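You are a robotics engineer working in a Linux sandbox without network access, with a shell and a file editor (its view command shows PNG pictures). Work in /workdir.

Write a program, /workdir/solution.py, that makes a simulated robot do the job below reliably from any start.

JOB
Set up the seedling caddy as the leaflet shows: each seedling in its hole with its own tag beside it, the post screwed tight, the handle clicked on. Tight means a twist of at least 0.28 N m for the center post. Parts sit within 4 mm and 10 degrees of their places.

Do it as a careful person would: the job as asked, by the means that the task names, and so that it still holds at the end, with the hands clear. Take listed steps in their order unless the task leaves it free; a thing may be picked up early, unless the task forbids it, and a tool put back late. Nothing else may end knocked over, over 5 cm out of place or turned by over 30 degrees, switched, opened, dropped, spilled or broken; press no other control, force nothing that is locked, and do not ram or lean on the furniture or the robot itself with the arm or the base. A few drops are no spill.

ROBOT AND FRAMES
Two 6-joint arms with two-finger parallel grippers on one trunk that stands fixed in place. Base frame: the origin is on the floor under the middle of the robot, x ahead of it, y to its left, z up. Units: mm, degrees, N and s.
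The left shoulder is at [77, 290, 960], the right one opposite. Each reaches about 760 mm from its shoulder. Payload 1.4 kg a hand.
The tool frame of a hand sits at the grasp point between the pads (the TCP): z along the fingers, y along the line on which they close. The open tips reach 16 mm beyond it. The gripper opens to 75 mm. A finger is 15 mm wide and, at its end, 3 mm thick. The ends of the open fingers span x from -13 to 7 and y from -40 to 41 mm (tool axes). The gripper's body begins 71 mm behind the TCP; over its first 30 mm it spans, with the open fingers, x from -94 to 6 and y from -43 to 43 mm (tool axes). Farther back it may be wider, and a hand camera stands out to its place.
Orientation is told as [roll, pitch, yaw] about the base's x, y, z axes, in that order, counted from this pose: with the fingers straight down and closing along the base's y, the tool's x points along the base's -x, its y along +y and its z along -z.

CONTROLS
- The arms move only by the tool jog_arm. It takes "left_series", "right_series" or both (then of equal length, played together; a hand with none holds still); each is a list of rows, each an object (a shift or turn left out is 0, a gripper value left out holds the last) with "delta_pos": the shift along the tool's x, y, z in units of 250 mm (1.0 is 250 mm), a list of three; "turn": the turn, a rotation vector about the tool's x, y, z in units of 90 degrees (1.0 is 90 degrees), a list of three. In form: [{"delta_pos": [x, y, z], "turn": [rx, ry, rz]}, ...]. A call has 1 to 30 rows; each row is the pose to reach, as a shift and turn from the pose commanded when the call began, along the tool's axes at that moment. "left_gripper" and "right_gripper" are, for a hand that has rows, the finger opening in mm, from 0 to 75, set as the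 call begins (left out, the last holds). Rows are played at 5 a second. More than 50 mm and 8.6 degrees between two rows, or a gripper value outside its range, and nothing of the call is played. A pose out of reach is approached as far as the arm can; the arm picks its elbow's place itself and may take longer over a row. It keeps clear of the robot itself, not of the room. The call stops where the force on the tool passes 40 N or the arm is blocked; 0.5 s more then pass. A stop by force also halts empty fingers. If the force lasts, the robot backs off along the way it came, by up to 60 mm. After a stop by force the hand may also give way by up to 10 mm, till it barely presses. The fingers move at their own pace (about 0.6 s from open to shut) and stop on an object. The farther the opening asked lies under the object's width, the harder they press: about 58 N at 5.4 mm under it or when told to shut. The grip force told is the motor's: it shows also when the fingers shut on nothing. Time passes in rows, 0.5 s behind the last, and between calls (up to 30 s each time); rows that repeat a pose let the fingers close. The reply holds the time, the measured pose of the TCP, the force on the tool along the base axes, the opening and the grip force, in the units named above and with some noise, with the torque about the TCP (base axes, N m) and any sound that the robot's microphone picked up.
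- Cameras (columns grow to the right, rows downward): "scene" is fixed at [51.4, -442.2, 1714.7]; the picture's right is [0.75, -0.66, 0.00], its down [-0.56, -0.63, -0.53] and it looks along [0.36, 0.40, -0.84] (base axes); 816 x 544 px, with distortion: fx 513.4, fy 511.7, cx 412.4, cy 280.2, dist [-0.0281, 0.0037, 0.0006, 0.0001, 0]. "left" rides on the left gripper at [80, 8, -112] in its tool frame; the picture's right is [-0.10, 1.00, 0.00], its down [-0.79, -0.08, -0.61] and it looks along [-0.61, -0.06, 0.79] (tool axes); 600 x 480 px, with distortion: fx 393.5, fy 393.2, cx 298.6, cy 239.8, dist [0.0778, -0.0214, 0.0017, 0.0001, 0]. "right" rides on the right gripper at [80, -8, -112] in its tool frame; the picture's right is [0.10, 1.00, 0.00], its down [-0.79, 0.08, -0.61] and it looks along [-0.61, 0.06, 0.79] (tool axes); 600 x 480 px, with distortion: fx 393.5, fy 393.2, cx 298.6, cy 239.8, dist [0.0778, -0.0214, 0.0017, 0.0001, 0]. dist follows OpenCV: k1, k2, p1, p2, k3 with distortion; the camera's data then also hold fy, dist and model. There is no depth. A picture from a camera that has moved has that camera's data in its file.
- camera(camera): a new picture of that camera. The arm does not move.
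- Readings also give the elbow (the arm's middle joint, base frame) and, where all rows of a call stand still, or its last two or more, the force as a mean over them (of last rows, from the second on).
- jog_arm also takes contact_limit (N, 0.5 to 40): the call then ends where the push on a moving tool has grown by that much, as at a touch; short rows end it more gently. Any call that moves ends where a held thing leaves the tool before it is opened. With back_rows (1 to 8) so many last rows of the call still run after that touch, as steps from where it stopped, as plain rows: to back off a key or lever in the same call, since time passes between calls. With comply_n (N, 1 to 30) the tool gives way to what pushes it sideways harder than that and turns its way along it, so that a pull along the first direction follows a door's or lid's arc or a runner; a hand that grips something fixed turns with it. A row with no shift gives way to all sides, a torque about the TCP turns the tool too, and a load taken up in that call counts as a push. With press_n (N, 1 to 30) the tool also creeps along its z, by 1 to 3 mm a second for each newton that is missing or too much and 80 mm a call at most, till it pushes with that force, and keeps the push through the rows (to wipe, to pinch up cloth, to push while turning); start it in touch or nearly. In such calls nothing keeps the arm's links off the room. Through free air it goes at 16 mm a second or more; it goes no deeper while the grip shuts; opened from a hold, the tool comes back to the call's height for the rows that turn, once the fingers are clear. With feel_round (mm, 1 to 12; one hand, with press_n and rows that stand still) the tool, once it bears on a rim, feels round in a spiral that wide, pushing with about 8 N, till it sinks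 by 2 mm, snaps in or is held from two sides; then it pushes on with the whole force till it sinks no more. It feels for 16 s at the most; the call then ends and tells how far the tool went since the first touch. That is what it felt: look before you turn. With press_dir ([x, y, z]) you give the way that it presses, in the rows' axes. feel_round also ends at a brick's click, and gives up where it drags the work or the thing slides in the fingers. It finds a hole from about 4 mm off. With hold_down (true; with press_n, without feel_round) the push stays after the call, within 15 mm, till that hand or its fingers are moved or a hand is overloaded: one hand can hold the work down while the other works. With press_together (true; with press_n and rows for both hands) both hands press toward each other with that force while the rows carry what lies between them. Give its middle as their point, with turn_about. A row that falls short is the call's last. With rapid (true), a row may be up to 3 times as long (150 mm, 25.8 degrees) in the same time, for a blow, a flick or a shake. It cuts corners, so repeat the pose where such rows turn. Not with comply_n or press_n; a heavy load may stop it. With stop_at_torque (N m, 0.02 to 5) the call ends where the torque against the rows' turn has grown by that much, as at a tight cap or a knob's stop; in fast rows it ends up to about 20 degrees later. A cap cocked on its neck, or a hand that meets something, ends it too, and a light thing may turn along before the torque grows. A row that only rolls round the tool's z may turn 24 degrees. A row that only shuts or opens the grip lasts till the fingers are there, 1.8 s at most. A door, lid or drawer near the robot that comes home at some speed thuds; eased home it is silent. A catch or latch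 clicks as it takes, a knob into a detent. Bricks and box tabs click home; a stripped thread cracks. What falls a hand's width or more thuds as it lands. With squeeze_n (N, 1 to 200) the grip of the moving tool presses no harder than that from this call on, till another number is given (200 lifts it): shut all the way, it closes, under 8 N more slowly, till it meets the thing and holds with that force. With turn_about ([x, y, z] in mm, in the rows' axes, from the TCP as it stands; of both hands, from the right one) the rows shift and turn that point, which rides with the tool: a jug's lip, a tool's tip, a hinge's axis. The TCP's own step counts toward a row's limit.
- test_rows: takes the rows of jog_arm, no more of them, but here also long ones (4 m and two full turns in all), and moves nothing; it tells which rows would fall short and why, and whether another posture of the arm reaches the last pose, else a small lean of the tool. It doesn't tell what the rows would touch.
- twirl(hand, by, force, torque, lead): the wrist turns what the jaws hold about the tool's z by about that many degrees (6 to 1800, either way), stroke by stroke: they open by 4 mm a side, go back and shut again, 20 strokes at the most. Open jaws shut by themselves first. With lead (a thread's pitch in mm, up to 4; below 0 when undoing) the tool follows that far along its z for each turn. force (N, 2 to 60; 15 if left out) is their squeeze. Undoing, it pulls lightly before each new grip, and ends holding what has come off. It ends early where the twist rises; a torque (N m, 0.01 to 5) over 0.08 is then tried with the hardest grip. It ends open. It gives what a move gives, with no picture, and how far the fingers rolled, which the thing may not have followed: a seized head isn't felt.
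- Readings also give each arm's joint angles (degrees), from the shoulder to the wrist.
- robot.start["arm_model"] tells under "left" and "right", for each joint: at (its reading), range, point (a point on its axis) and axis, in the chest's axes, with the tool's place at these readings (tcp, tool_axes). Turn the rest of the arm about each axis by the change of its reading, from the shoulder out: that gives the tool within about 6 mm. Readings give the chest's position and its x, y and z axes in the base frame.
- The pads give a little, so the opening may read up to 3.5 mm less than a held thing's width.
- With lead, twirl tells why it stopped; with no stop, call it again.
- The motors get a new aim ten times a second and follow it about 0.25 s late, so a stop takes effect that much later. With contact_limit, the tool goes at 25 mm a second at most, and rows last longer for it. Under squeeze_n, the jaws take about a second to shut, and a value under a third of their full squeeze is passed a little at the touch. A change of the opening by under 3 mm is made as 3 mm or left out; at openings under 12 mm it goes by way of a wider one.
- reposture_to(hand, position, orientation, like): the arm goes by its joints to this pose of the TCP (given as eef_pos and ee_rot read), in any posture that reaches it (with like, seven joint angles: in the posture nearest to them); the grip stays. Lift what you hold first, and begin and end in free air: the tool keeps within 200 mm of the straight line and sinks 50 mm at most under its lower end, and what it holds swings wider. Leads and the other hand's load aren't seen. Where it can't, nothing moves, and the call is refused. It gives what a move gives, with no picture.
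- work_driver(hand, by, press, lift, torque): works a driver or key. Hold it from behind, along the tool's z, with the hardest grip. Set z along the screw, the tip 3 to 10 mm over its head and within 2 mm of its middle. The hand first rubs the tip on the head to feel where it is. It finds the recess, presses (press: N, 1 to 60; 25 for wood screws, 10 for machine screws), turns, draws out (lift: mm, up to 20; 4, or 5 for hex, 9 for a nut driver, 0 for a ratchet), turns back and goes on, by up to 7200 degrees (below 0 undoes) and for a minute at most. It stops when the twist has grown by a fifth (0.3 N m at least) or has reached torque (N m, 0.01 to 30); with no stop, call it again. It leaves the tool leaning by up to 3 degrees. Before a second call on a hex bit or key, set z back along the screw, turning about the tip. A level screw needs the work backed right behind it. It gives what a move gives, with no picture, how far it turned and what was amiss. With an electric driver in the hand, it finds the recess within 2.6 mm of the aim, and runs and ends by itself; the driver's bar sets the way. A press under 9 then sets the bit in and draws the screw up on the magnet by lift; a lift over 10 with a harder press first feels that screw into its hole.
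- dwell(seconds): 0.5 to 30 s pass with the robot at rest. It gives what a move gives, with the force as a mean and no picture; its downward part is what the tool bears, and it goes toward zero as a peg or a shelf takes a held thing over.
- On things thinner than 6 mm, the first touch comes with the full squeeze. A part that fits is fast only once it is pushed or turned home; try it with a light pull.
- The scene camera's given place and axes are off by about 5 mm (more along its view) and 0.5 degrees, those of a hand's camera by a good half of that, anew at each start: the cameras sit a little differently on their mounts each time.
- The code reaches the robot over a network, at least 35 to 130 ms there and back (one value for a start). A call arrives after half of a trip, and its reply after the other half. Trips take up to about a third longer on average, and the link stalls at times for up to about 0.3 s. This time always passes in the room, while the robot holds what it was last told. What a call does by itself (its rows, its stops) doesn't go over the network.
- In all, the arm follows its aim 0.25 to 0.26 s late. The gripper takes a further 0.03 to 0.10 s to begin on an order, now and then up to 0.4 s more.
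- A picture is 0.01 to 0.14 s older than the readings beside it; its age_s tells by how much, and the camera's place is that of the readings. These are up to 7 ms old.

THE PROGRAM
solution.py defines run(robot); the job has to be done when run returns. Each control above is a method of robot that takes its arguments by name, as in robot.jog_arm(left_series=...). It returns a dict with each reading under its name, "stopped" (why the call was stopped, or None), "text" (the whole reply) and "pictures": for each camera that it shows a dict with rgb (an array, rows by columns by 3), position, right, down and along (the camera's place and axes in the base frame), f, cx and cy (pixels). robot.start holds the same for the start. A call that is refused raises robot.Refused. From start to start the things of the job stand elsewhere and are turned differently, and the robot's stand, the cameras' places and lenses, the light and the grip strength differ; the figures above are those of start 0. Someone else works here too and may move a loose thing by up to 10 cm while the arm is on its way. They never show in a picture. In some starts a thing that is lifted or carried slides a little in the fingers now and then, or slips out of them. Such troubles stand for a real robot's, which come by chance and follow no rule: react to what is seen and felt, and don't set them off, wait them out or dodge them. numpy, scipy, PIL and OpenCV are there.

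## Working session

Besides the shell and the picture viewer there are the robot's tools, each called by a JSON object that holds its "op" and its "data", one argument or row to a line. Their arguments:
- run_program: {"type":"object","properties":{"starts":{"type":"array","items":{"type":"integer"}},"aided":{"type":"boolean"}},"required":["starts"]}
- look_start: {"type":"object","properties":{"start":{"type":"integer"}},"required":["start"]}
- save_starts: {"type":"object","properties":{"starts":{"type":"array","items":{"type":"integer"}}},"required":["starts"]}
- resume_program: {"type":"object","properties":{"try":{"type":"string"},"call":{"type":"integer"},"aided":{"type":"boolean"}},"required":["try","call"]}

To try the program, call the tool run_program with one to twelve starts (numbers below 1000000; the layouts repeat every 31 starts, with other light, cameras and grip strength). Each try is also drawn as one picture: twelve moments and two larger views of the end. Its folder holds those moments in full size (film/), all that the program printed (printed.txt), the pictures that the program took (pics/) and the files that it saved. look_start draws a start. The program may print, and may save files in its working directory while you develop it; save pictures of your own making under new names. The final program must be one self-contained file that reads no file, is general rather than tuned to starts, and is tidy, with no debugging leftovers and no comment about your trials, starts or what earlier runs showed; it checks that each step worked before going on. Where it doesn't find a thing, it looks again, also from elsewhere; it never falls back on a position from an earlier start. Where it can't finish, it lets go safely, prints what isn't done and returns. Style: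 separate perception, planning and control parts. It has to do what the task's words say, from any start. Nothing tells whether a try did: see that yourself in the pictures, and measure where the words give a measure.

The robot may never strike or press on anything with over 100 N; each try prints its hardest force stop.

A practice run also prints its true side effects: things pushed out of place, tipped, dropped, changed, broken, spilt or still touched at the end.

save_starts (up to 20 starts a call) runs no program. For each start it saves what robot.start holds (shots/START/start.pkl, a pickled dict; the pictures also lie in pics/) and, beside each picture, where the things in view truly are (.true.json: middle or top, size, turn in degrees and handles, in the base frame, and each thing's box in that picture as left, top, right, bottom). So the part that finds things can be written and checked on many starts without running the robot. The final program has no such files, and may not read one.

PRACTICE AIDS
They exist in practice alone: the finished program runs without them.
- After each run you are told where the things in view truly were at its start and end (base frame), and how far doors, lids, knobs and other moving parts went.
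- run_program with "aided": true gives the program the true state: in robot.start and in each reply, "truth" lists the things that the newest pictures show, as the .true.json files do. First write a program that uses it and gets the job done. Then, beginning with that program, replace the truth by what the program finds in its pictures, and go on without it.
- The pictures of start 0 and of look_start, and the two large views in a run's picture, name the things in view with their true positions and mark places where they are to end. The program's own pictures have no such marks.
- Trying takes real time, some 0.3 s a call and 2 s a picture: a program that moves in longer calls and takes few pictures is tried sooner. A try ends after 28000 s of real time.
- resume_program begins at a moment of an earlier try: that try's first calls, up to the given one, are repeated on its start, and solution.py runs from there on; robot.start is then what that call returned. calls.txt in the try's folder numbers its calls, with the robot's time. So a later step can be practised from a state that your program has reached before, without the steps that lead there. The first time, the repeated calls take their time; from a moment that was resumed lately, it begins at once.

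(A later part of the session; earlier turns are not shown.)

```bash
cd /workdir/dev; cat src/10_basics.py src/20_shapes.py src/30_kinematics.py
```

```text
"""Sets up the seedling caddy: plate, seedlings, tags, center post, carry handle.

The file has five parts: the shapes of the things, the arms' kinematics, perception, planning and
control. The job at the end puts them together. Units are mm, degrees, N and s; poses are 4 x 4 matrices.
"""
import collections
import contextlib
import functools
import itertools
from dataclasses import dataclass, field, replace

import cv2
import numpy as np
from scipy.spatial import ConvexHull
from scipy.spatial.transform import Rotation

X, Y, Z = np.eye(3)


def rot(axis, degrees):
    """Rotation matrix about a unit axis; an array of angles gives a stack of matrices."""
    return turn(np.multiply.outer(degrees, axis))


def turn(vector):
    """Rotation matrix (or stack) for a rotation vector in degrees."""
    vector = np.asarray(vector, float)
    flat = Rotation.from_rotvec(vector.reshape(-1, 3), degrees=True).as_matrix()
    return flat.reshape(vector.shape[:-1] + (3, 3))


def turn_of(matrix):
    """Rotation vector in degrees of a rotation matrix or pose."""
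    flat = Rotation.from_matrix(matrix[..., :3, :3].reshape(-1, 3, 3)).as_rotvec(degrees=True)
    return flat.reshape(matrix.shape[:-2] + (3,))


def pose(place=(0, 0, 0), axes=np.eye(3)):
    place, axes = np.asarray(place, float), np.asarray(axes, float)
    out = np.zeros(np.broadcast_shapes(place.shape[:-1], axes.shape[:-2]) + (4, 4))
    out[..., :3, :3], out[..., :3, 3], out[..., 3, 3] = axes, place, 1
    return out


def inverse(frame):
    back = np.swapaxes(frame[..., :3, :3], -1, -2)
    return pose(-(back @ frame[..., :3, 3:])[..., 0], back)


def carry(frame, points):
    """Points (n x 3, or one) given in a frame, told in the frame's parent."""
    points = np.asarray(points, float)
    if points.ndim == 1:
        return frame[..., :3, :3] @ points + frame[..., :3, 3]
    return points @ np.swapaxes(frame[..., :3, :3], -1, -2) + frame[..., None, :3, 3]


def shifted(frame, shift):
    return pose(shift) @ frame


def nudged(frame, change):
    """The frame shifted by change[:3] and turned about its own origin by change[3:], in parent axes."""
    change = np.asarray(change, float)
    return pose(frame[..., :3, 3] + change[..., :3], turn(change[..., 3:]) @ frame[..., :3, :3])


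def change_between(start, end):
    """The inverse of nudged."""
    turned = end[..., :3, :3] @ np.swapaxes(start[..., :3, :3], -1, -2)
    return np.concatenate([end[..., :3, 3] - start[..., :3, 3], turn_of(turned)], -1)


def length(vectors):
    return np.linalg.norm(vectors, axis=-1)


def unit(vectors):
    return vectors / np.maximum(length(vectors), 1e-12)[..., None]


def angle_between(first, second):
    return np.degrees(np.arccos(np.clip(np.sum(unit(first) * unit(second), -1), -1, 1)))


def heading(vector):
    return np.degrees(np.arctan2(vector[..., 1], vector[..., 0]))


def wrapped(degrees, period=360):
    return (degrees + period / 2) % period - period / 2


def spread_of(shift, angle):
    """Covariance of a pose change from deviations in mm and degrees, one or three of each."""
    return np.diag(np.concatenate([np.broadcast_to(shift, 3), np.broadcast_to(angle, 3)]) ** 2.0)


class Trouble(Exception):
    """A step could not be done."""


# ---------------------------------------------------------------------------------------------------
# Shapes: the things, the bench and the hand, each as convex solids in a frame of its own
# ---------------------------------------------------------------------------------------------------

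BOARD_TOP, TABLE_TOP = 750.0, 740.0
TRAY_FLOOR, PLATE_SEAT, STUD_TIP = 4.0, 30.0, 59.5
HUB_TOP, SOCKET_TOP, HOLDER_TOP, HANDLE_TOP = 18.0, 12.0, 18.0, 37.0
POST_GRIP, POST_SHOULDER, POST_TOP = 82.0, 94.0, 106.0
FINGERTIP, HOLE_PITCH = 15.0, 80.0
KINDS = ("mustard", "collard", "kohlrabi")
# The leaflet's view from above: each hole's place on the plate and its seedling, far row first.
LEAFLET = {(43, 80): "mustard", (43, 0): "collard", (43, -80): "kohlrabi",
           (-43, 80): "collard", (-43, 0): "kohlrabi", (-43, -80): "mustard"}
SOCKETS = {(85 * np.sign(x), y): kind for (x, y), kind in LEAFLET.items()}
TAG_HOLDERS = [(x, y) for x in (-155, -105) for y in (-190, -275, -360)]
FINGERS_DOWN = np.diag([-1.0, 1.0, -1.0])
ASKEW = spread_of((8, 8, 4), 10)


def ring(radius, height, count=32):
    angles = (np.arange(count) + 0.5) * 2 * np.pi / count
    return np.column_stack([radius * np.cos(angles), radius * np.sin(angles), np.full(count, height)])


def lathe(*profile, count=32):
    return np.vstack([ring(radius, height, count) for radius, height in profile])


def rounded(half_x, half_y, radius, height):
    """The corners of a rectangle with rounded corners, anticlockwise."""
    angles = np.radians(np.add.outer([0, 90, 180, 270], np.linspace(0, 90, 6)).ravel())
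    centres = np.repeat([[1, 1], [-1, 1], [-1, -1], [1, -1]], 6, 0) * [half_x - radius, half_y - radius]
    return np.column_stack([centres + radius * np.column_stack([np.cos(angles), np.sin(angles)]),
                            np.full(24, height)])


def box(*spans):
    return np.array(list(itertools.product(*spans)), float)


class Solid:
    """A convex piece. With a colour, its outline is looked for in pictures; a soft one is a mere envelope."""

    def __init__(self, corners, colour=None, soft=False):
        self.corners, self.colour, self.soft = corners, colour, soft
        self.hull = ConvexHull(corners)
        self.planes = np.unique(self.hull.equations.round(4), axis=0)
        self.centre = (corners.min(0) + corners.max(0)) / 2
        self.radius = length(corners - self.centre).max()

    def blends_with(self, other):
        """Whether an outline is lost in front of another solid."""
        return other.colour == self.colour or other.colour == "leaf" and self.colour in ("tag", "green")

    def surface(self, spacing):
        """Evenly strewn points of the surface, each followed by its normal."""
        triangles = self.corners[self.hull.simplices]
        areas = length(np.cross(triangles[:, 1] - triangles[:, 0], triangles[:, 2] - triangles[:, 0])) / 2
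        count = max(8, int(areas.sum() / spacing ** 2))
        chosen = np.searchsorted(np.cumsum(areas), (np.arange(count) + 0.5) * areas.sum() / count)
        shares = np.random.default_rng(0).dirichlet(np.ones(3), count)
        return np.hstack([np.einsum("nk,nkd->nd", shares, triangles[chosen]), self.hull.equations[chosen, :3]])

    def skin(self, spacing):
        """Points on the edges and faces, for clearance tests."""
        ends = self.corners[self.hull.simplices[:, [[0, 1], [1, 2], [2, 0]]]].reshape(-1, 2, 3)
        lines = [np.linspace(a, b, int(length(b - a) / spacing) + 2) for a, b in ends]
        points = np.vstack([self.corners, *lines, self.surface(spacing)[:, :3]])
        first = np.unique(np.floor(points / spacing), axis=0, return_index=True)[1]
        return points[np.sort(first)]


def padded(points, margin):
    return Solid((np.asarray(points)[:, None] + box(*[(-margin, margin)] * 3)).reshape(-1, 3))


def crease(loop, spacing, hole=False, facing=0, at=(0, 0)):
    """Samples on the edge of a level face: point, way out of the face, and when they count.

    With facing 1 they count only where the way out leads toward the camera, with -1 only elsewhere.
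    """
    steps = np.roll(loop, -1, 0) - loop
    marks = np.concatenate([[0], np.cumsum(length(steps))])
    along = np.arange(spacing / 2, marks[-1], spacing)
    index = np.searchsorted(marks, along) - 1
    points = loop[index] + unit(steps[index]) * (along - marks[index])[:, None] + (*at, 0)
    return np.column_stack([points, np.cross(unit(steps[index]), -Z if hole else Z), np.full(len(points), facing)])


@dataclass
class Patch:
    """Points with normals at which a colour should show (sign 1) or should not (sign -1)."""
    colour: str
    spots: np.ndarray
    weight: float = 1.0
    sign: int = 1
    rimmed: bool = False


def level(points):
    return np.hstack([points, np.tile(Z, (len(points), 1))])


def painted(solids, spacing):
    return Patch(solids[0].colour, np.vstack([solid.surface(spacing) for solid in solids]), rimmed=True)


@dataclass
class Rest:
    """A way to lie on a level support, how the thing looks then, a point by which a search begins, and the leeway."""
    tilt: float
    patches: list
    key: tuple
    key_colour: str
    spread: np.ndarray
    steady: bool = True


def hand_axes(azimuth, tilt, roll=0.0):
    """Fingers down, then leaned so that they point toward the azimuth with the camera low."""
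    return rot(Z, azimuth) @ rot(Y, -np.asarray(tilt, float)) @ rot(X, roll) @ FINGERS_DOWN


def grips(axes, centre, depth):
    """Tool poses whose fingertips reach so far past a point between the pads."""
    return pose(centre - axes[..., 2] * (FINGERTIP - depth), axes).reshape(-1, 4, 4)


def grid(*ranges):
    return [values.ravel() for values in np.meshgrid(*ranges, indexing="ij")]


@dataclass(eq=False)
class Shape:
    """What a kind of thing looks like, and how it is handled.

    Period: the turn about its z after which it looks the same, 0 if it is round.
    Width, gap, squeeze: its width between the pads, the room on each side of the open fingers, and the grip's force.
    Leeway: how far off it still finds its hole. Astray: how far off, along x and y, it sinks beside the hole.
    Needs_spotter: its own hand's camera cannot tell where its foot is. Snug: it must be wiggled to go on.
    Roll: how far it may roll between the pads. Lean: how far it may seem to lean in its place.
    Kind_colours: its colour for each of KINDS, which shows at the kind_spots.
    """
    name: str
    solids: list
    rests: list = field(default_factory=list)
    creases: dict = field(default_factory=dict)
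    period: float = 180.0
    grasps: np.ndarray = None
    spare_grasps: tuple = ()
    width: float = 0.0
    gap: float = 8.0
    squeeze: float = 200.0
    yields: bool = False
    leeway: float = 1.2
    astray: tuple = (np.inf, np.inf)
    pecks_per_look: int = 3
    needs_spotter: bool = False
    thin: bool = False
    snug: bool = False
    roll: float = 0.0
    lean: float = 7.0
    kind_colours: tuple = ()
    kind_spots: np.ndarray = None

    def __post_init__(self):
        self.corners = np.vstack([solid.corners for solid in self.solids if not solid.soft])
        self.centre = (self.corners.min(0) + self.corners.max(0)) / 2
        self.radius = length(self.corners - self.centre).max()

    @property
    def opening(self):
        return self.width + 2 * self.gap

    def skin(self):
        return np.vstack([solid.skin(min(12.0, self.radius / 7)) for solid in self.solids])

    def resting(self, tilt, yaws):
        """Poses on the plane z = 0 with the middle over the origin."""
        axes = rot(Z, yaws) @ rot(Y, -tilt)
        lowest = (self.corners @ rot(Y, -tilt)[2]).min()
        return pose(-(axes @ self.centre) * (1, 1, 0) - lowest * Z, axes)


def tray_shape():
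    """Origin: on the board, under the stud."""
    pan = Solid(np.vstack([rounded(97, 121, 12, 0), rounded(97.6, 121.5, 12, 25.1)]))
    stud = Solid(lathe((3.8, 25.4), (3.8, STUD_TIP - 1), (3.2, STUD_TIP), count=16), "steel")
    patches = [Patch("green", level(crease(rounded(83, 107, 12, 20), 25)[:, :3])),
               Patch("green", level(crease(rounded(116, 140, 12, 20), 25)[:, :3]), sign=-1)]
    rest = Rest(0, patches, (0, 0, 20), "green", spread_of((40, 40, 0.3), (0.05, 0.05, 8)))
    creases = {"green": crease(rounded(97.85, 121.75, 12, 25.1), 4, facing=-1),
               "rim": crease(rounded(97.4, 121.3, 12, 25.1), 4, facing=1)}
    return Shape("tray", [pan, stud], [rest], creases)


def plate_shape():
    """Origin: the middle of the top face."""
    outline = rounded(98, 122, 12.3, 0)
    solids = [Solid(np.vstack([outline, outline - 4 * Z])), Solid(lathe((12.1, 0), (12.1, HUB_TOP), count=16)),
              Solid(box((-93, 93), (-117, 117), (-11, -4)), soft=True)]
    solids += [Solid(box((-4.6, 4.6), (-9.2, 9.2), (0, SOCKET_TOP)) + (*at, 0)) for at in SOCKETS]
    creases = [crease(outline, 5), crease(ring(12.1, HUB_TOP), 3, facing=1)]
    creases += [crease(ring(22.55, 0, 64), 4, hole=True, at=at) for at in LEAFLET]
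    creases += [crease(rounded(2.05, 6.55, 0.1, SOCKET_TOP), 2.5, hole=True, at=at) for at in SOCKETS]
    around = np.vstack([ring(31, 0, 10) + (*at, 0) for at in LEAFLET])
    within = np.vstack([ring(15, -2, 7) + (*at, 0) for at in LEAFLET])
    patches = [Patch("pale", level(around)), Patch("pale", level(within), sign=-1),
               Patch("pale", level(crease(rounded(91, 115, 12, 0), 35)[:, :3]), 0.4),
               Patch("pale", level(crease(rounded(106, 130, 12, -4), 35)[:, :3]), 0.4, sign=-1)]
    azimuths, tilts = grid(np.arange(0, 360, 10), np.arange(-10, 46, 5))
    heights = 4 + 7 * np.abs(np.sin(np.radians(tilts))) + 7 * np.cos(np.radians(tilts))
    grasps = grips(hand_axes(azimuths, tilts), np.outer(heights, Z), 7)
    rest = Rest(0, patches, (0, 0, 0), "any", spread_of((20, 20, 3), (3, 3, 8)))
    plate = Shape("plate", solids, [rest], {"pale": np.vstack(creases)}, grasps=grasps, width=24.2)
    plate.corners = np.vstack([plate.corners, solids[2].corners])
    return plate


def cup_shape():
    """Origin: the middle of the bottom."""
    body, lip = Solid(lathe((16.9, 0), (23.9, 44)), "pale"), Solid(lathe((25.5, 44), (25.5, 47)), "pale")
    plant = Solid(lathe((4, 47), (22, 72), (18, 88), count=10), "leaf", soft=True)
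    creases = [crease(ring(22.9, 47, 64), 2.5, hole=True), crease(ring(25.75, 47, 64), 4, facing=1)]
    leaves = np.vstack([ring(1, 56, 2), ring(4, 66, 4), ring(10, 74, 6), ring(12, 81, 6)])
    foliage = Patch("leaf", np.hstack([leaves, 0 * leaves]), 0.5)
    soil = Patch("soil", level(np.vstack([ring(18, 45, 12), ring(10, 45, 6)])))
    standing = [soil, foliage, Patch("soil", level(np.vstack([ring(25, 47, 14), ring(29, 44, 14)])), sign=-1),
                Patch("pale", level(ring(24, 47, 16)), 0.5)]
    lying = [painted([body], 8), foliage, Patch("leaf", body.surface(14), 0.3, sign=-1)]
    rests = [Rest(0, standing, (0, 0, 45), "soil", spread_of((8, 8, 0.5), 0.7)),
             Rest(80, lying, (0, 0, 74), "leaf", ASKEW)]
    grasps = grips(hand_axes(*grid(np.arange(0, 360, 15), np.arange(-10, 121, 5))), 44 * Z, 9)
    return Shape("seedling", [body, lip, plant], rests, {"pale": np.vstack(creases)}, period=0, grasps=grasps,
                 width=50.4, gap=6.0, squeeze=5.0, yields=True, leeway=3.0, pecks_per_look=1,
                 kind_colours=("lime", "sage", "purple"), kind_spots=leaves)


def tag_shape():
    """Origin: the end of the stem; the face looks along x."""
    outline = rounded(19, 11, 4, 0)[:, [2, 0, 1]] + 45 * Z
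    head = Solid(np.vstack([outline - 1.5 * X, outline + 1.5 * X]), "tag")
    stem = Solid(np.vstack([box((-1.5, 1.5), (-3, 3), (0,)), box((-1.5, 1.5), (-6, 6), (7, 35))]), "tag")
    spread = spread_of((8, 8, 1), (2.5, 2.5, 8))
    rests = [Rest(tilt, [painted([head, stem], 3.5)], (0, 0, 45), "tag", spread, steady=False) for tilt in (0, 90)]
    grasps = grips(hand_axes(*grid([0, 180], np.arange(-30, 126, 5))), 47 * Z, 9)
    # A tag that lies flat is pinched with the corner of the fingertips that touches the support.
    axes = hand_axes(*grid([0, 180], np.r_[-130:-44:5, 45:131:5]))
    below = np.sign(axes[:, 0, 2:])
    shallow = grips(axes, 47 * Z + 2.5 * below * X - 6.5 * np.tanh(6 * below * axes[:, 0, :1]) * axes[:, :, 0], 0)
    return Shape("tag", [head, stem], rests, grasps=grasps, spare_grasps=(shallow,), width=38.0, gap=6.0, squeeze=25.0,
                 thin=True, needs_spotter=True, astray=(3.3, 6), lean=13.0,
                 kind_colours=("yellow", "blue", "purple"), kind_spots=box((0,), (-15, -8, 0, 8, 15), (37, 53)))


def post_shape():
    """Origin: the mouth of the threaded bore."""
    shaft = Solid(lathe((9, 0), (9, 72)), "green")
    head = Solid(lathe((9, 70), (13.2, 74), (13.2, POST_SHOULDER)), "green")
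    spigot = Solid(lathe((6, POST_SHOULDER), (6, POST_TOP - 1.2), (4.8, POST_TOP)), "green")
    solids = [shaft, head, spigot]
    rests = [Rest(tilt, [painted(solids, 6)], (0, 0, 50), "green", ASKEW, tilt > 0) for tilt in (87, 0)]
    axes = hand_axes(*grid(np.arange(0, 360, 15), np.arange(-115, 116, 5)))
    grasps, *spares = (grips(axes, (POST_GRIP + along) * Z, 6) for along in (0, -7, 7))
    return Shape("post", solids, rests, period=0, grasps=grasps, spare_grasps=spares, width=25.5,
                 needs_spotter=True, astray=(7, 7))


def handle_shape():
    """Origin: the mouth of the socket; the bar runs along y."""
    bar = Solid(lathe((6.5, -40), (9, -37), (9, 37), (6.5, 40))[:, [0, 2, 1]] + 28 * Z, "red")
    socket = Solid(lathe((12, 0), (12, 16), (9, 26)), "red")
    rests = [Rest(tilt, [painted([bar, socket], 5)], (0, 0, 28), "red", ASKEW, tilt > 0) for tilt in (104, 0)]
    ends, rounds, leans = grid([90, -90], np.arange(-130, 131, 5), [-20, -10, 0, 10, 20, 30])
    axes = rot(Y, rounds) @ hand_axes(ends, leans)
    grasps, *spares = (grips(axes, np.outer(along * np.sign(ends), Y) + 28 * Z, 3) for along in (24, 32))
    return Shape("handle", [bar, socket], rests, grasps=grasps, spare_grasps=spares, width=18.0, gap=6.0,
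                 needs_spotter=True, astray=(9, 9), snug=True, roll=10.0)


def bench_shape():
    """The board with its tag holders and peg, the table, and room for what else stands there. Origin: the tray's."""
    board = box((-195, 155), (-430, 430), (TABLE_TOP - BOARD_TOP, 0))
    table = box((-400, 600), (-1200, 900), (-200, TABLE_TOP - BOARD_TOP))
    peg = lathe((4, 0), (4, 13), count=8) + (-145, 210, 0)
    holders = [box((-5, 5), (-9.5, 9.5), (0, HOLDER_TOP)) + (*at, 0) for at in TAG_HOLDERS]
    leaflet = np.vstack([box((180, 500), (-350, 185), (-10,)), box((285, 500), (-350, 185), (265,))])
    neighbours = box((20, 600), (-1200, -660), (-10, 220))
    return Shape("bench", [Solid(corners) for corners in (board, table, peg, *holders, leaflet, neighbours)])


TRAY, PLATE, CUP, TAG, POST, HANDLE = (tray_shape(), plate_shape(), cup_shape(), tag_shape(), post_shape(),
                                       handle_shape())
BENCH = bench_shape()
LEAFLET_FACE = np.array([(x, y, z) for x, z in ((190, -10), (295, 260)) for y in (-345, 180)], float)
TRUNK = Shape("trunk", [Solid(box((-200, 170), (-440, 440), (745, 860))),
                        *(Solid(lathe((70, 845), (70, 1000), count=12) + (60, y, 0)) for y in (-300, 300))])

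# One finger in the tool's frame, with y counted from its pad.
FINGER_EDGE = np.array([(6.7, 24.8, -55.2), (6.4, 7.3, -12.7), (6.3, 2.65, 13.9), (6.3, 0, 14.9), (-7, 0, 14.6),
                        (-35.8, 0, -25.1)])
FINGER = [Solid(np.vstack([box((-7, 6.4), (0, 2.7), (FINGERTIP,)), box((-27, 6.4), (0, 7.3), (-12.7,))])),
          Solid(np.vstack([box((-27, 6.4), (0, 7.3), (-12.7,)), box((-60, 6.7), (0, 24.8), (-55.2, -71))])),
          Solid(np.vstack([box((-48, 6.7), (0, 19), (-42,)), box((-94, 6.7), (0, 24.8), (-56, -71))]))]
PALM = [Solid(box((-94, 6), (-43, 43), (-101, -71))), Solid(lathe((40, -200), (40, -101), count=12) - 44 * X),
        Solid(box((0, 70), (-10, 10), (-135, -108)))]
CAMERA_SKIN = np.vstack([ring(21 * np.cos(rise), 21 * np.sin(rise), 9) for rise in np.radians([-70, -35, 0, 35, 70])])
FINGER_SKIN = np.vstack([FINGER[0].corners, FINGER[0].skin(5), FINGER[1].skin(9), FINGER[2].skin(11)])
PALM_SKIN = np.vstack([np.vstack([solid.corners, solid.skin(16)]) for solid in PALM])


def camera_mount(side):
    return pose((80, 8 * side, -111.5), rot(Z, 5.6 * side) @ rot(Y, -37.73) @ rot(Z, 90))


def on_both_fingers(points, opening):
    outer = points + opening / 2 * Y
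    return np.stack([outer, outer * (1, -1, 1)])


def hand_skin(side, opening):
    return np.vstack([*on_both_fingers(FINGER_SKIN, opening), PALM_SKIN, CAMERA_SKIN + camera_mount(side)[:3, 3]])


# ---------------------------------------------------------------------------------------------------
# Kinematics: six joints an arm; side is 1 for the left arm and -1 for the right
# ---------------------------------------------------------------------------------------------------

SIDES = {"left": 1, "right": -1}
LOWEST = np.array([-148, -88, 26, -88, 2, -118.0])
HIGHEST = np.array([173, 118, 175, 88, 178, 118.0])
UPPER_ARM, FOREARM, WRIST_DROP = 264.0, np.array([245.0, 0, 60.0]), 74.0
WRIST_TO_TOOL = np.array([-44, 0, -166.3])


def shoulder(side):
    return np.array([60.0, 300.0 * side, 960.0])


def links(side, joints):
    """The frames of the six links and of the tool."""
    q = np.moveaxis(np.asarray(joints, float), -1, 0)
    steps = [pose(shoulder(side), rot(Z, -side * q[0])), pose(20 * X, rot(Y, q[1])),
             pose(UPPER_ARM * Z, rot(Y, q[2] - 90)), pose(FOREARM, rot(Y, q[3] - 90)),
             pose(-WRIST_DROP * Z, rot(X, side * (q[4] - 90))), pose(axes=rot(Z, side * q[5])),
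             pose(WRIST_TO_TOOL, FINGERS_DOWN)]
    return list(itertools.accumulate(steps, np.matmul))


def tool_at(side, joints):
    return links(side, joints)[-1]


def arm_solids(side, joints, tool, opening):
    """Envelopes of an arm's limbs and hand, each with its pose."""
    fingers = [padded(corners, 1.5) for solid in FINGER for corners in on_both_fingers(solid.corners, opening)]
    hand = [*fingers, *PALM, Solid(CAMERA_SKIN + camera_mount(side)[:3, 3])]
    limbs = [padded([0 * Z, end], 50) for end in (UPPER_ARM * Z, FOREARM, -WRIST_DROP * Z)]
    return [(solid, tool) for solid in hand] + list(zip(limbs, links(side, joints)[1:]))


def joints_for(side, frames):
    """Joint angles for tool poses. A pose out of reach gives a straight elbow, which is out of range."""
    wrist = carry(frames, WRIST_TO_TOOL) - shoulder(side)
    swing = heading(wrist)
    local = rot(Z, -swing) @ frames[..., :3, :3] @ FINGERS_DOWN
    pitch = np.arctan2(local[..., 0, 2], local[..., 2, 2])
    sway = np.degrees(np.arcsin(np.clip(-local[..., 1, 2], -1, 1)))
    roll = np.degrees(np.arctan2(local[..., 1, 0], local[..., 1, 1]))
    out = length(wrist[..., :2]) - 20 + WRIST_DROP * np.sin(pitch)
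    up = wrist[..., 2] + WRIST_DROP * np.cos(pitch)
    span, fore = np.maximum(np.hypot(out, up), 1), length(FOREARM)
    bend = np.arccos(np.clip((span ** 2 - UPPER_ARM ** 2 - fore ** 2) / (2 * UPPER_ARM * fore), -1, 1))
    lift = np.degrees(np.arctan2(out, up) - np.arctan2(fore * np.sin(bend), UPPER_ARM + fore * np.cos(bend)))
    elbow = np.degrees(bend + np.arctan2(FOREARM[2], FOREARM[0]))
    return np.stack([-side * swing, lift, elbow, np.degrees(pitch) + 180 - lift - elbow, 90 + side * sway,
                     side * roll], -1)


def span_of(elbow):
    """The distance from the shoulder to the forearm's end."""
    return length(UPPER_ARM * Z + rot(Y, elbow - 90) @ FOREARM)


def room_left(joints):
    """Degrees to the nearest end of a joint's range, or mm to the stretched arm if that is less."""
    in_range = np.minimum(joints - LOWEST, HIGHEST - joints).min(-1)
    return np.minimum(in_range, span_of(LOWEST[2]) - span_of(joints[..., 2]))


def joint_axes(side, joints):
    """Each joint's axis and a point on it."""
    frames = np.stack(links(side, joints)[:6], -3)
    local = np.array([-side * Z, Y, Y, Y, side * X, side * Z])
    return np.einsum("...jab,jb->...ja", frames[..., :3, :3], local), frames[..., :3, 3]


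def joint_torques(side, joints, point, force, torque=np.zeros(3)):
    """The joint torques (N m) that amount to a force at a point and a torque."""
    axes, pivots = joint_axes(side, joints)
    return np.sum(axes * (np.cross(np.asarray(point)[..., None, :] - pivots, force) / 1000 + torque), -1)
```

```bash
cd /workdir/dev; cat src/40_perception.py src/45_calibration.py
```

```text
# ---------------------------------------------------------------------------------------------------
# Perception: colours give a thing's rough pose, its edges the exact one
# ---------------------------------------------------------------------------------------------------

RAIL_ROW = 368
EDGE_NOISE, COMMON_NOISE = 0.9, 0.7
EDGE_ON = 0.25  # a thin thing that shows less of its face cannot be measured
THINNING = 0.5  # pixels by which blur eats into a dark, vivid thing


def step_up(values, edge, width=0.08):
    return np.clip(0.5 + (values - edge) / (2 * width), 0, 1)


def colour_share(colour, rgb):
    """How much (0 to 1) pixels look like a colour, whatever the light."""
    if colour == "tag":
        return np.maximum.reduce([colour_share(name, rgb) for name in TAG.kind_colours])
    if colour == "leaf":
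        return np.maximum.reduce([colour_share(name, rgb) for name in CUP.kind_colours])
    if colour == "vivid":
        return np.maximum.reduce([colour_share(name, rgb) for name in ("tag", "leaf", "red")])
    red, green, blue = np.moveaxis(np.log(np.maximum(rgb, 0) + 6), -1, 0)
    over_red, over_green = green - red, blue - green
    if colour == "green":
        return step_up(over_red, 0.11, 0.06) * step_up(-over_green, 0.05)
    if colour == "sage":
        return step_up(over_red, 0.11, 0.06) * step_up(-over_green, 0.05) * step_up(over_green, -0.72)
    if colour == "lime":
        return step_up(over_red, -0.02, 0.04) * step_up(-over_green, 0.72)
    if colour == "yellow":
        return step_up(over_red, -0.55) * step_up(-over_red, 0.02, 0.04) * step_up(-over_green, 0.95, 0.15)
    if colour == "blue":
        hue = step_up(over_red + over_green, -0.05, 0.3) * step_up(over_green, -0.25) * step_up(over_red, -0.15)
        return hue * step_up(-red, -5.1)
    if colour == "purple":
        return step_up(-over_red, 0.27) * step_up(over_green, -0.08)
    return step_up(-over_red, 0.72) * step_up(-over_green, -0.1)


def is_edge_of(colour, inner, outer):
    """Whether the colours just inside and just outside suit an edge of a face of this colour."""
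    if colour == "pale":
        return (inner[..., 2] > 1.07 * outer[..., 2] + 2) & (colour_share("vivid", inner) < 0.5)
    if colour == "shaded":
        return length(inner - outer) > 0.08 * length(inner) + 3
    if colour == "finger":
        return (outer.sum(-1) > 1.3 * inner.sum(-1)) & (inner.max(-1) < 125)
    if colour == "rim":
        return (inner[..., 1] > 1.07 * outer[..., 1]) & (colour_share("green", inner) > 0.5)
    if colour == "dusky":
        return is_edge_of("green", inner, outer) | is_edge_of("finger", inner, outer)
    if colour == "steel":
        return is_edge_of("green", outer, inner)
    if colour == "green":
        inside, outside = ((side[..., 1] + 6) / (np.maximum(side[..., 0], 0) + 6) for side in (inner, outer))
        return (inside > 1.02) & (inside > 1.12 * outside) & (outside < 1.15)
    if colour == "red":
        inside, outside = ((side[..., 0] + 6) / (np.maximum(side[..., 1], 0) + 6) for side in (inner, outer))
        return (inside > 1.45) & (inside > 1.25 * outside) & (outside < 1.7)
    inside = colour_share(colour, inner)
    return (inside > 0.45) & (colour_share(colour, outer) < inside - 0.4)


class View:
    """A hand camera's picture without its distortion, and the pose from which it was taken."""

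    def __init__(self, picture):
        self.lens = np.array([[picture["f"], 0, picture["cx"]], [0, picture["fy"], picture["cy"]], [0, 0, 1]])
        self.size = np.array(picture["rgb"].shape[1::-1])
        columns, rows = cv2.initUndistortRectifyMap(self.lens, np.array(picture["dist"], float), None, self.lens,
                                                    tuple(self.size), cv2.CV_32FC1)
        flat = cv2.remap(picture["rgb"].astype(np.float32), columns, rows, cv2.INTER_LANCZOS4,
                         borderMode=cv2.BORDER_REPLICATE)
        self.rgb = cv2.GaussianBlur(flat, (0, 0), 0.7)
        self.free = (columns > 2) & (columns < self.size[0] - 3) & (rows > 2) & (rows < RAIL_ROW)
        self.free[[0, 1, -1]] = self.free[:, [0, 1, -2, -1]] = False
        self.frame = np.eye(4)
        self.shares = {}

    @property
    def eye(self):
        return self.frame[:3, 3]

    def rays(self, points):
        return (points - self.eye) @ (self.frame[:3, :3] @ self.lens.T)

    def pixels(self, points):
        rays = self.rays(points)
        return np.where(rays[..., 2:] > 10, rays[..., :2] / np.maximum(rays[..., 2:], 10), -1e4)

    def pick(self, image, pixels):
        cells = np.clip(pixels + 0.5, 0, self.size - 1).astype(np.int32)
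        return image[cells[..., 1], cells[..., 0]]

    def shows(self, points):
        return self.pick(self.free, self.pixels(points))

    def covered(self, point_sets, margin=0):
        """The pixels within the outlines of convex sets of points."""
        mask = np.zeros(self.free.shape, np.uint8)
        for points in point_sets:
            pixels = self.pixels(points[self.rays(points)[:, 2] > 10])
            if len(pixels) > 2:
                cv2.fillConvexPoly(mask, cv2.convexHull(np.round(pixels * 8).astype(np.int32)), 1, shift=3)
        return cv2.dilate(mask, np.ones((2 * margin + 1,) * 2)) > 0

    def hide_fingers(self, tool, opening):
        self.free &= ~self.covered([carry(tool, corners) for solid in FINGER
                                    for corners in on_both_fingers(solid.corners, opening)], 3)

    def contrast(self):
        """The log of each pixel's blue against that of its surroundings."""
        blue, free = np.log(np.maximum(self.rgb[..., 2], 0) + 10), self.free.astype(np.float32)
        around = cv2.blur(cv2.blur(blue * free, (51, 51)), (51, 51))
        return blue - around / np.maximum(cv2.blur(cv2.blur(free, (51, 51)), (51, 51)), 1e-3)

    def share(self, colour):
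        if colour not in self.shares:
            if colour == "any":
                share = np.ones(self.free.shape)
            elif colour == "pale":
                share = step_up(self.contrast(), 0.02, 0.12) * (1 - self.share("vivid"))
            elif colour == "soil":
                share = step_up(-cv2.medianBlur(self.contrast(), 5), 0.2, 0.12)
                share = np.where(self.share("vivid") > 0.5, 0.4, share)
            else:
                share = colour_share(colour, self.rgb)
            self.shares[colour] = share.astype(np.float32)
        return self.shares[colour]


def blocked(eye, points, placed, beyond=False):
    """Which points lie behind one of the placed solids; with beyond, also those in front of one."""
    hit = np.zeros(len(points), bool)
    ways, distances = unit(points - eye), length(points - eye)
    for solid, frame in placed:
        near = np.flatnonzero(~hit & (length(np.cross(ways, carry(frame, solid.centre) - eye)) < solid.radius))
        if not near.size:
            continue
        heights = solid.planes[:, :3] @ carry(inverse(frame), eye) + solid.planes[:, 3] + (-0.6 if beyond else 0.3)
        rates = ways[near] @ frame[:3, :3] @ solid.planes[:, :3].T
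        crossings = -heights / np.where(np.abs(rates) < 1e-9, 1e-9, rates)
        enters = np.where(rates < 0, crossings, 0).max(1)
        leaves = np.where(rates >= 0, crossings, np.inf).min(1)
        hit[near] = (enters < leaves) & (beyond | (enters < distances[near] - 1))
    return hit


def perpendicular(vectors):
    return unit(np.stack([vectors[..., 1], -vectors[..., 0]], -1))


def outline_of(view, corners, spacing):
    """Points on the outline of a convex solid, and the outline's normals in the picture."""
    pixels = view.pixels(corners)
    if pixels.min() < -3000:
        return np.zeros((0, 3)), np.zeros((0, 2))
    order = cv2.convexHull(pixels.astype(np.float32), returnPoints=False)[:, 0]
    following = np.roll(order, -1)
    steps = pixels[following] - pixels[order]
    marks = np.concatenate([[0], np.cumsum(length(steps))])
    along = np.arange(spacing / 2, marks[-1], spacing)
    index = np.searchsorted(marks, along) - 1
    shares = ((along - marks[index]) / length(steps[index]))[:, None]
    return corners[order[index]] * (1 - shares) + corners[following[index]] * shares, perpendicular(steps[index])


def creases_of(view, creases, frame, own):
    """Points on the edges of a thing's level faces that it does not hide itself, and their normals."""
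    points, ways, up = carry(frame, creases[:, :3]), creases[:, 3:6] @ frame[:3, :3].T, frame[:3, 2]
    toward, pixels = unit(view.eye - points), view.pixels(points)
    normals = perpendicular(view.pixels(points + 0.1 * np.cross(up, ways)) - pixels)
    normals *= np.sign(np.sum(normals * (view.pixels(points + 0.1 * ways) - pixels), 1))[:, None]
    facing = (creases[:, 6] == 0) | (np.sum(toward * ways, 1) * creases[:, 6] > 0.03) & (up[2] > 0.6)
    counts = facing & (toward @ up > 0.2) & ~blocked(view.eye, points + 0.3 * up, own)
    return points[counts], normals[counts]


def edges_of(view, shape, frame, placed):
    """The edges of a thing that should be in sight: points, their normals in the picture, and their colours."""
    own = [(solid, frame) for solid in shape.solids if not solid.soft]
    parts = [(*creases_of(view, creases, frame, own), colour) for colour, creases in shape.creases.items()]
    to_eye = view.eye - carry(frame, shape.centre)
    in_hand = length(to_eye) < 175
    from_above = angle_between(to_eye, Z) < 60 and not in_hand
    slim = shape.thin and abs(frame[:3, 0] @ unit(to_eye)) < 0.6
    for solid in shape.solids:
        shaded = solid.colour == "pale" and frame[2, 2] > 0.6
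        if solid.colour and not solid.soft and not (shaded and from_above):
            points, normals = outline_of(view, carry(frame, solid.corners), 2.5 if slim else 4.0)
            alike = [pair for pair in own + placed if pair[0] is not solid and solid.blends_with(pair[0])]
            free = ~blocked(view.eye, points, alike, beyond=True)
            colour = "shaded" if shaded else "dusky" if in_hand and shape is POST else solid.colour
            parts.append((points[free], normals[free], colour))
    points, normals = (np.vstack([part[column] for part in parts]) for column in (0, 1))
    colours = np.repeat([part[2] for part in parts], [len(part[0]) for part in parts])
    pixels = view.pixels(points)
    seen = view.pick(view.free, pixels + normals) & view.pick(view.free, pixels - 2 * normals)
    seen &= (colours != "pale") | (view.pick(view.share("vivid"), pixels - 2 * normals) < 0.5)
    if shape.thin:
        seen &= abs(frame[:3, 0] @ unit(to_eye)) > EDGE_ON
    seen[seen] = ~blocked(view.eye, points[seen], placed)
    return points[seen], normals[seen], colours[seen]


def finger_edges(view, tool, opening):
    counts = (14, 10, 1, 4, 16)
    runs = [np.linspace(start, end, count + 2)[1:-1] for start, end, count in zip(FINGER_EDGE, FINGER_EDGE[1:], counts)]
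    ahead = np.vstack(runs) + 0.01 * np.repeat(np.diff(FINGER_EDGE, axis=0), counts, 0)
    points, ahead = (carry(tool, on_both_fingers(row, opening).reshape(-1, 3)) for row in (np.vstack(runs), ahead))
    normals = perpendicular(view.pixels(ahead) - view.pixels(points)) * np.repeat([-1, 1], sum(counts))[:, None]
    seen = view.shows(points)
    return points[seen], normals[seen], np.full(seen.sum(), "finger")


def nearest_edges(view, pixels, normals, reach, colours):
    """How far along each normal a suitable edge lies, and whether there is one."""
    offsets = np.arange(-np.ceil(reach.max()) - 2.5, np.ceil(reach.max()) + 2.6, 0.5)
    lines = pixels[:, None] + offsets[:, None] * normals[:, None]
    profiles = sum(cv2.remap(view.rgb, (lines + aside * perpendicular(normals)[:, None]).astype(np.float32), None,
                             cv2.INTER_LINEAR, borderMode=cv2.BORDER_REPLICATE) for aside in (-1.2, 0, 1.2)) / 3
    inner, outer, offsets = profiles[:, 3:-5], profiles[:, 5:-3], offsets[5:-5]
    # The cross product of two colours is blind to shadows.
    by_brightness = np.isin(colours, ("pale", "shaded", "rim", "finger"))[:, None]
    slopes = np.where(by_brightness, length(inner - outer), length(np.cross(inner, outer)) / 25)
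    before, here, after = slopes[:, :-2], slopes[:, 1:-1], slopes[:, 2:]
    suitable = (here >= before) & (here > after) & (here > 2.5) & (np.abs(offsets) <= reach[:, None])
    suitable &= view.pick(view.free, lines[:, 5:-5])
    for colour in set(colours):
        peaks = suitable & (colours == colour)[:, None]
        suitable[peaks] = is_edge_of(colour, profiles[:, 1:-9][peaks], profiles[:, 9:-1][peaks])
    merits = suitable * np.sqrt(here) * np.exp(-0.5 * (offsets / (0.8 * reach[:, None] + 0.01)) ** 2)
    best = (np.arange(len(pixels)), merits.argmax(1))
    between = 0.25 * (before - after)[best] / np.minimum((before - 2 * here + after)[best], -1e-6)
    return offsets[best[1]] + np.clip(between, -0.25, 0.25), suitable[best]


@dataclass
class Fit:
    """A pose from edges, what the picture alone tells of it, and how many edge points were in sight and agreed."""
    frame: np.ndarray
    spread: np.ndarray
    information: np.ndarray
    pull: np.ndarray
    seen: int
    agreed: int

    @property
    def quality(self):
        return self.agreed / max(self.seen, 1)

    @property
    def merit(self):
        return self.agreed * self.quality

    @property
    def holds(self):
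        return self.agreed >= 16 and self.quality > 0.6 or self.agreed >= 10 and self.quality > 0.85


def fit_edges(view, edges, expected, spread, start, widest):
    """Moves a pose, within its expected spread, till the edges that `edges` gives for it meet those of the picture."""
    frame, stiffness = expected if start is None else start, np.linalg.inv(spread)
    fit = Fit(expected, spread, np.zeros((6, 6)), np.zeros(6), 0, 0)
    for limit in [*np.geomspace(widest, 2, int(2.5 * np.log(widest))), 2]:
        points, normals, colours = edges(frame)
        if len(points) < 8:
            break
        pixels, arms = view.pixels(points), points - frame[:3, 3]
        slopes = np.column_stack([np.sum((view.pixels(points + 0.1 * way) - pixels) * normals, 1) * 10
                                  for way in (X, Y, Z)])
        slopes = np.hstack([slopes, np.radians(np.cross(arms, slopes))])
        reach = np.clip(3 * np.sqrt(np.einsum("ni,ij,nj->n", slopes, spread, slopes)), 2, limit)
        reach[colours == "rim"] *= limit < 7
        offsets, found = nearest_edges(view, pixels, normals, reach, colours)
        offsets += THINNING * np.isin(colours, ("tag", "red"))
        drift, move, gaps = change_between(expected, frame), np.zeros(6), offsets
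        for scale in (limit / 2, limit / 3, max(limit / 5, 0.6)):
            weights = found / (1 + (gaps / scale) ** 2) / max(EDGE_NOISE, scale / 2) ** 2
            # All edges may lie a little too far in or out together, which must not be taken for nearness.
            shares = weights / (weights.sum() + COMMON_NOISE ** -2)
            weighted = (slopes - shares @ slopes) * weights[:, None]
            information, pull = weighted.T @ slopes, weighted.T @ offsets
            move = np.linalg.solve(information + stiffness, pull - stiffness @ drift)
            gaps = offsets - slopes @ move
            gaps -= np.clip(shares @ gaps, -COMMON_NOISE, COMMON_NOISE)
        frame = nudged(frame, move)
        fit = Fit(frame, np.linalg.inv(information + stiffness), information, pull - information @ move, len(points),
                  int(np.sum(found & (np.abs(gaps) < 1.2))))
    return fit


def fit_shape(view, shape, placed, expected, spread, start=None, squash=np.eye(4)):
    return fit_edges(view, lambda frame: edges_of(view, shape, frame @ squash, placed), expected, spread, start,
                     {TRAY: 50, PLATE: 24}.get(shape, 12))


class Matcher:
    """Scores many poses of a shape by the colours at the places where its patches would show."""

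    def __init__(self, view, explained=()):
        self.view, self.maps = view, {}
        self.open = view.free & ~view.covered(explained, 2)

    def votes(self, colour, points):
        if colour not in self.maps:
            self.maps[colour] = cv2.blur((2 * self.view.share(colour) - 1) * self.open, (3, 3))
        return self.view.pick(self.maps[colour], self.view.pixels(points))

    def score(self, patches, frames):
        """From -1 to 1; what is out of sight counts nothing."""
        total, weight = 0.0, 0.0
        for patch in patches:
            points = carry(frames, patch.spots[:, :3])
            normals = patch.spots[:, 3:] @ np.swapaxes(frames[:, :3, :3], 1, 2)
            facing = np.sum(normals * unit(self.view.eye - frames[:, None, :3, 3]), -1)
            areas = np.maximum(facing, 0) + ~patch.spots[:, 3:].any(1)
            parts = [(patch.sign, points, areas)]
            if patch.rimmed:
                margin = 0.018 * length(self.view.eye - frames[:, None, :3, 3])[..., None]
                parts.append((-1, points + margin * normals, np.maximum(0.35 - np.abs(facing), 0)))
            for sign, places, shares in parts:
                mean = np.sum(self.votes(patch.colour, places) * shares, 1) / np.maximum(shares.sum(1), 0.5)
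                total, weight = total + sign * patch.weight * mean, weight + patch.weight
        return total / weight

    def climb(self, patches, frame, spread, rounds=6):
        """The best pose near a first guess, and its score."""
        random, root = np.random.default_rng(1), np.linalg.cholesky(spread)
        for scale in np.geomspace(1, 0.15, rounds):
            changes = np.vstack([np.zeros(6), scale * random.normal(size=(90, 6)) @ root.T])
            scores = self.score(patches, nudged(frame, changes))
            frame = nudged(frame, changes[np.argsort(-scores)[:5]].mean(0))
        return frame, self.score(patches, frame[None])[0]

    def search(self, shape, rest, places, count):
        """The best poses of a shape that rests on one of the places, well apart from each other."""
        round_from_above = rest.tilt == 0 and shape.period == 0
        yaws = np.zeros(1) if round_from_above else np.arange(0, 360 if rest.tilt else shape.period, 12.0)
        poses = shape.resting(rest.tilt, yaws)
        keys = carry(poses, np.array(rest.key, float))
        places = places[self.votes(rest.key_colour, places + keys[0, 2] * Z) > 0.2]
        if not len(places):
            return []
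        poses[:, :2, 3] -= keys[:, :2]
        frames = (pose(places)[:, None] @ poses).reshape(-1, 4, 4)
        sparse = [replace(patch, spots=patch.spots[::max(1, len(patch.spots) // 60)]) for patch in rest.patches]
        scores = np.concatenate([self.score(sparse, frames[i:i + 2000]) for i in range(0, len(frames), 2000)])
        found, middles = [], carry(frames, shape.centre)
        while len(found) < count and scores.max() > 0.12:
            best = scores.argmax()
            found.append(self.climb(rest.patches, frames[best], spread_of((4, 4, 2), (2, 2, 7))))
            same_way = frames[:, :3, 2] @ frames[best, :3, 2] > 0
            scores[same_way & (length(middles - middles[best]) < 0.7 * shape.radius)] = -1
        return found


def kind_votes(view, shape, frame, placed):
    """How much of each kind's colour shows on a tag or a plant."""
    points = carry(frame, shape.kind_spots)
    points = points[view.shows(points) & ~blocked(view.eye, points, placed)]
    votes = np.array([view.pick(view.share(colour), view.pixels(points)).sum() for colour in shape.kind_colours])
    return votes / len(shape.kind_spots)


# ---------------------------------------------------------------------------------------------------
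# Perception: where the hands and their cameras truly are
# ---------------------------------------------------------------------------------------------------

@dataclass
class Stance:
    """An arm's joints as read and as commanded, and its opening."""
    side: int
    read: np.ndarray
    command: np.ndarray
    opening: float


class Calibration:
    """A Kalman filter over what the readings leave open.

    For each arm it holds the joints' offsets and their sag, the pose of the shoulder, the camera's seat, and a small
    rest that fades as the hand moves on. The poses of the landmarks follow: bench, tray and plate.
    """
    PLAY = np.array([0.15, 0.01, 0.005, 0.03, 0.06, 0.03])
    ARM_MEAN = [0] * 6 + [0, 1.4, 0.3, 4.9, 7, 0] + [0, 0, -3.8, 0, -1, 0] + [0] * 12
    ARM_SPREAD = ([1, 1, 1, 3, 2, 2.5] + [0.01, 0.3, 0.2, 0.6, 1, 0.01] + [13, 4, 4, 0.15, 0.2, 0.01]
                  + [2.5, 2.5, 3, 0.2, 0.2, 0.2] + [0.35] * 3 + [0.08] * 3)
    OFFSET, SAG, SHOULDER, SEAT, REST = np.split(np.arange(30), 5)
    LANDMARKS = dict(zip((BENCH, TRAY, PLATE), np.split(np.arange(60, 78), 3)))
    FIT_SPREAD = spread_of(0.15, 0.06)

    def __init__(self):
        self.state = np.array(2 * self.ARM_MEAN + [0] * 18, float)
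        self.spread = np.diag(np.square(2 * self.ARM_SPREAD + [1] * 18))
        self.origins = {}
        self.last_place = {1: np.zeros(3), -1: np.zeros(3)}

    def part(self, side, which, state=None):
        return (self.state if state is None else state)[..., which + 30 * (side < 0)]

    def stand(self, side, state=None):
        """How the whole arm is displaced."""
        return nudged(pose(shoulder(side)), self.part(side, self.SHOULDER, state)) @ pose(-shoulder(side))

    def joint_errors(self, side, joints, lag=0.0, state=None):
        """True joint angles less their readings; lag is the reading less the command."""
        levers = joint_torques(side, joints, carry(tool_at(side, joints), np.array([-44.0, 0, -110])), -Z)
        sag = self.part(side, self.SAG, state) * levers
        return self.part(side, self.OFFSET, state) + sag + self.PLAY * np.tanh(lag / 0.15) + 0.04 * lag

    def tool(self, stance, state=None):
        joints = stance.read + self.joint_errors(stance.side, stance.read, stance.read - stance.command, state)
        tool = self.stand(stance.side, state) @ tool_at(stance.side, joints)
        return nudged(tool, self.part(stance.side, self.REST, state))

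    def camera(self, stance, state=None):
        return self.tool(stance, state) @ nudged(camera_mount(stance.side), self.part(stance.side, self.SEAT, state))

    def readings_for(self, side, frames):
        """What the joints must read for the tool to be truly at these poses."""
        joints = joints_for(side, inverse(self.stand(side)) @ nudged(frames, -self.part(side, self.REST)))
        return joints - self.joint_errors(side, joints - self.part(side, self.OFFSET))

    def landmark(self, shape, state=None):
        return nudged(self.origins[shape], (self.state if state is None else state)[..., self.LANDMARKS[shape]])

    def place_landmark(self, shape, frame, spread):
        """Forgets where a landmark was, and begins anew from this pose."""
        index = self.LANDMARKS[shape]
        self.origins[shape] = frame
        self.state[index] = self.spread[index] = self.spread[:, index] = 0
        self.spread[np.ix_(index, index)] = spread

    def copy_landmark(self, source, copy):
        old, new = self.LANDMARKS[source], self.LANDMARKS[copy]
        self.origins[copy], self.state[new] = self.origins[source], self.state[old]
        self.spread[new] = self.spread[old]
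        self.spread[:, new] = self.spread[:, old]

    def loosen(self, shape, spread):
        """Allows for a landmark having been pushed."""
        self.spread[np.ix_(self.LANDMARKS[shape], self.LANDMARKS[shape])] += spread

    def arrive(self, stance):
        """Lets the rest fade by how far the hand has come since its last picture."""
        place = tool_at(stance.side, stance.read)[:3, 3]
        kept = np.exp(-(length(place - self.last_place[stance.side]) + 10) / 150)
        self.last_place[stance.side] = place
        rest = self.REST + 30 * (stance.side < 0)
        fade = np.ones(len(self.state))
        fade[rest] = kept
        self.state, self.spread = self.state * fade, self.spread * np.outer(fade, fade)
        self.spread[np.ix_(rest, rest)] += (1 - kept ** 2) * np.diag(np.square(self.ARM_SPREAD[-6:]))

    def appearance(self, view, stance, landmark, state):
        """Where a landmark would seem to be from the view's assumed pose, and how that changes with the state."""
        states = state + 0.01 * np.vstack([np.zeros(len(state)), np.eye(len(state))])
        frames = view.frame @ inverse(self.camera(stance, states)) @ landmark(states)
        return frames[0], change_between(frames[0], frames[1:]).T / 0.01

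    def expect(self, view, stance, landmark):
        """A landmark's pose and its spread, as the view should show it. Landmark maps a state to a pose."""
        frame, slopes = self.appearance(view, stance, landmark, self.state)
        return frame, slopes @ self.spread @ slopes.T + self.FIT_SPREAD

    def absorb(self, view, stance, landmark, fit):
        """Takes in a landmark's fit, and corrects the view's pose."""
        softening = np.linalg.inv(np.eye(6) + fit.information @ self.FIT_SPREAD)
        information, pull, state = softening @ fit.information, softening @ fit.pull, self.state
        for _ in range(3):
            frame, slopes = self.appearance(view, stance, landmark, state)
            gap = change_between(fit.frame, frame) + slopes @ (self.state - state)
            gain = self.spread @ slopes.T @ np.linalg.inv(np.eye(6) + information @ slopes @ self.spread @ slopes.T)
            state = self.state + gain @ (pull - information @ gap)
        spread = self.spread - gain @ information @ slopes @ self.spread
        self.state, self.spread = state, (spread + spread.T) / 2
        view.frame = self.camera(stance)
```

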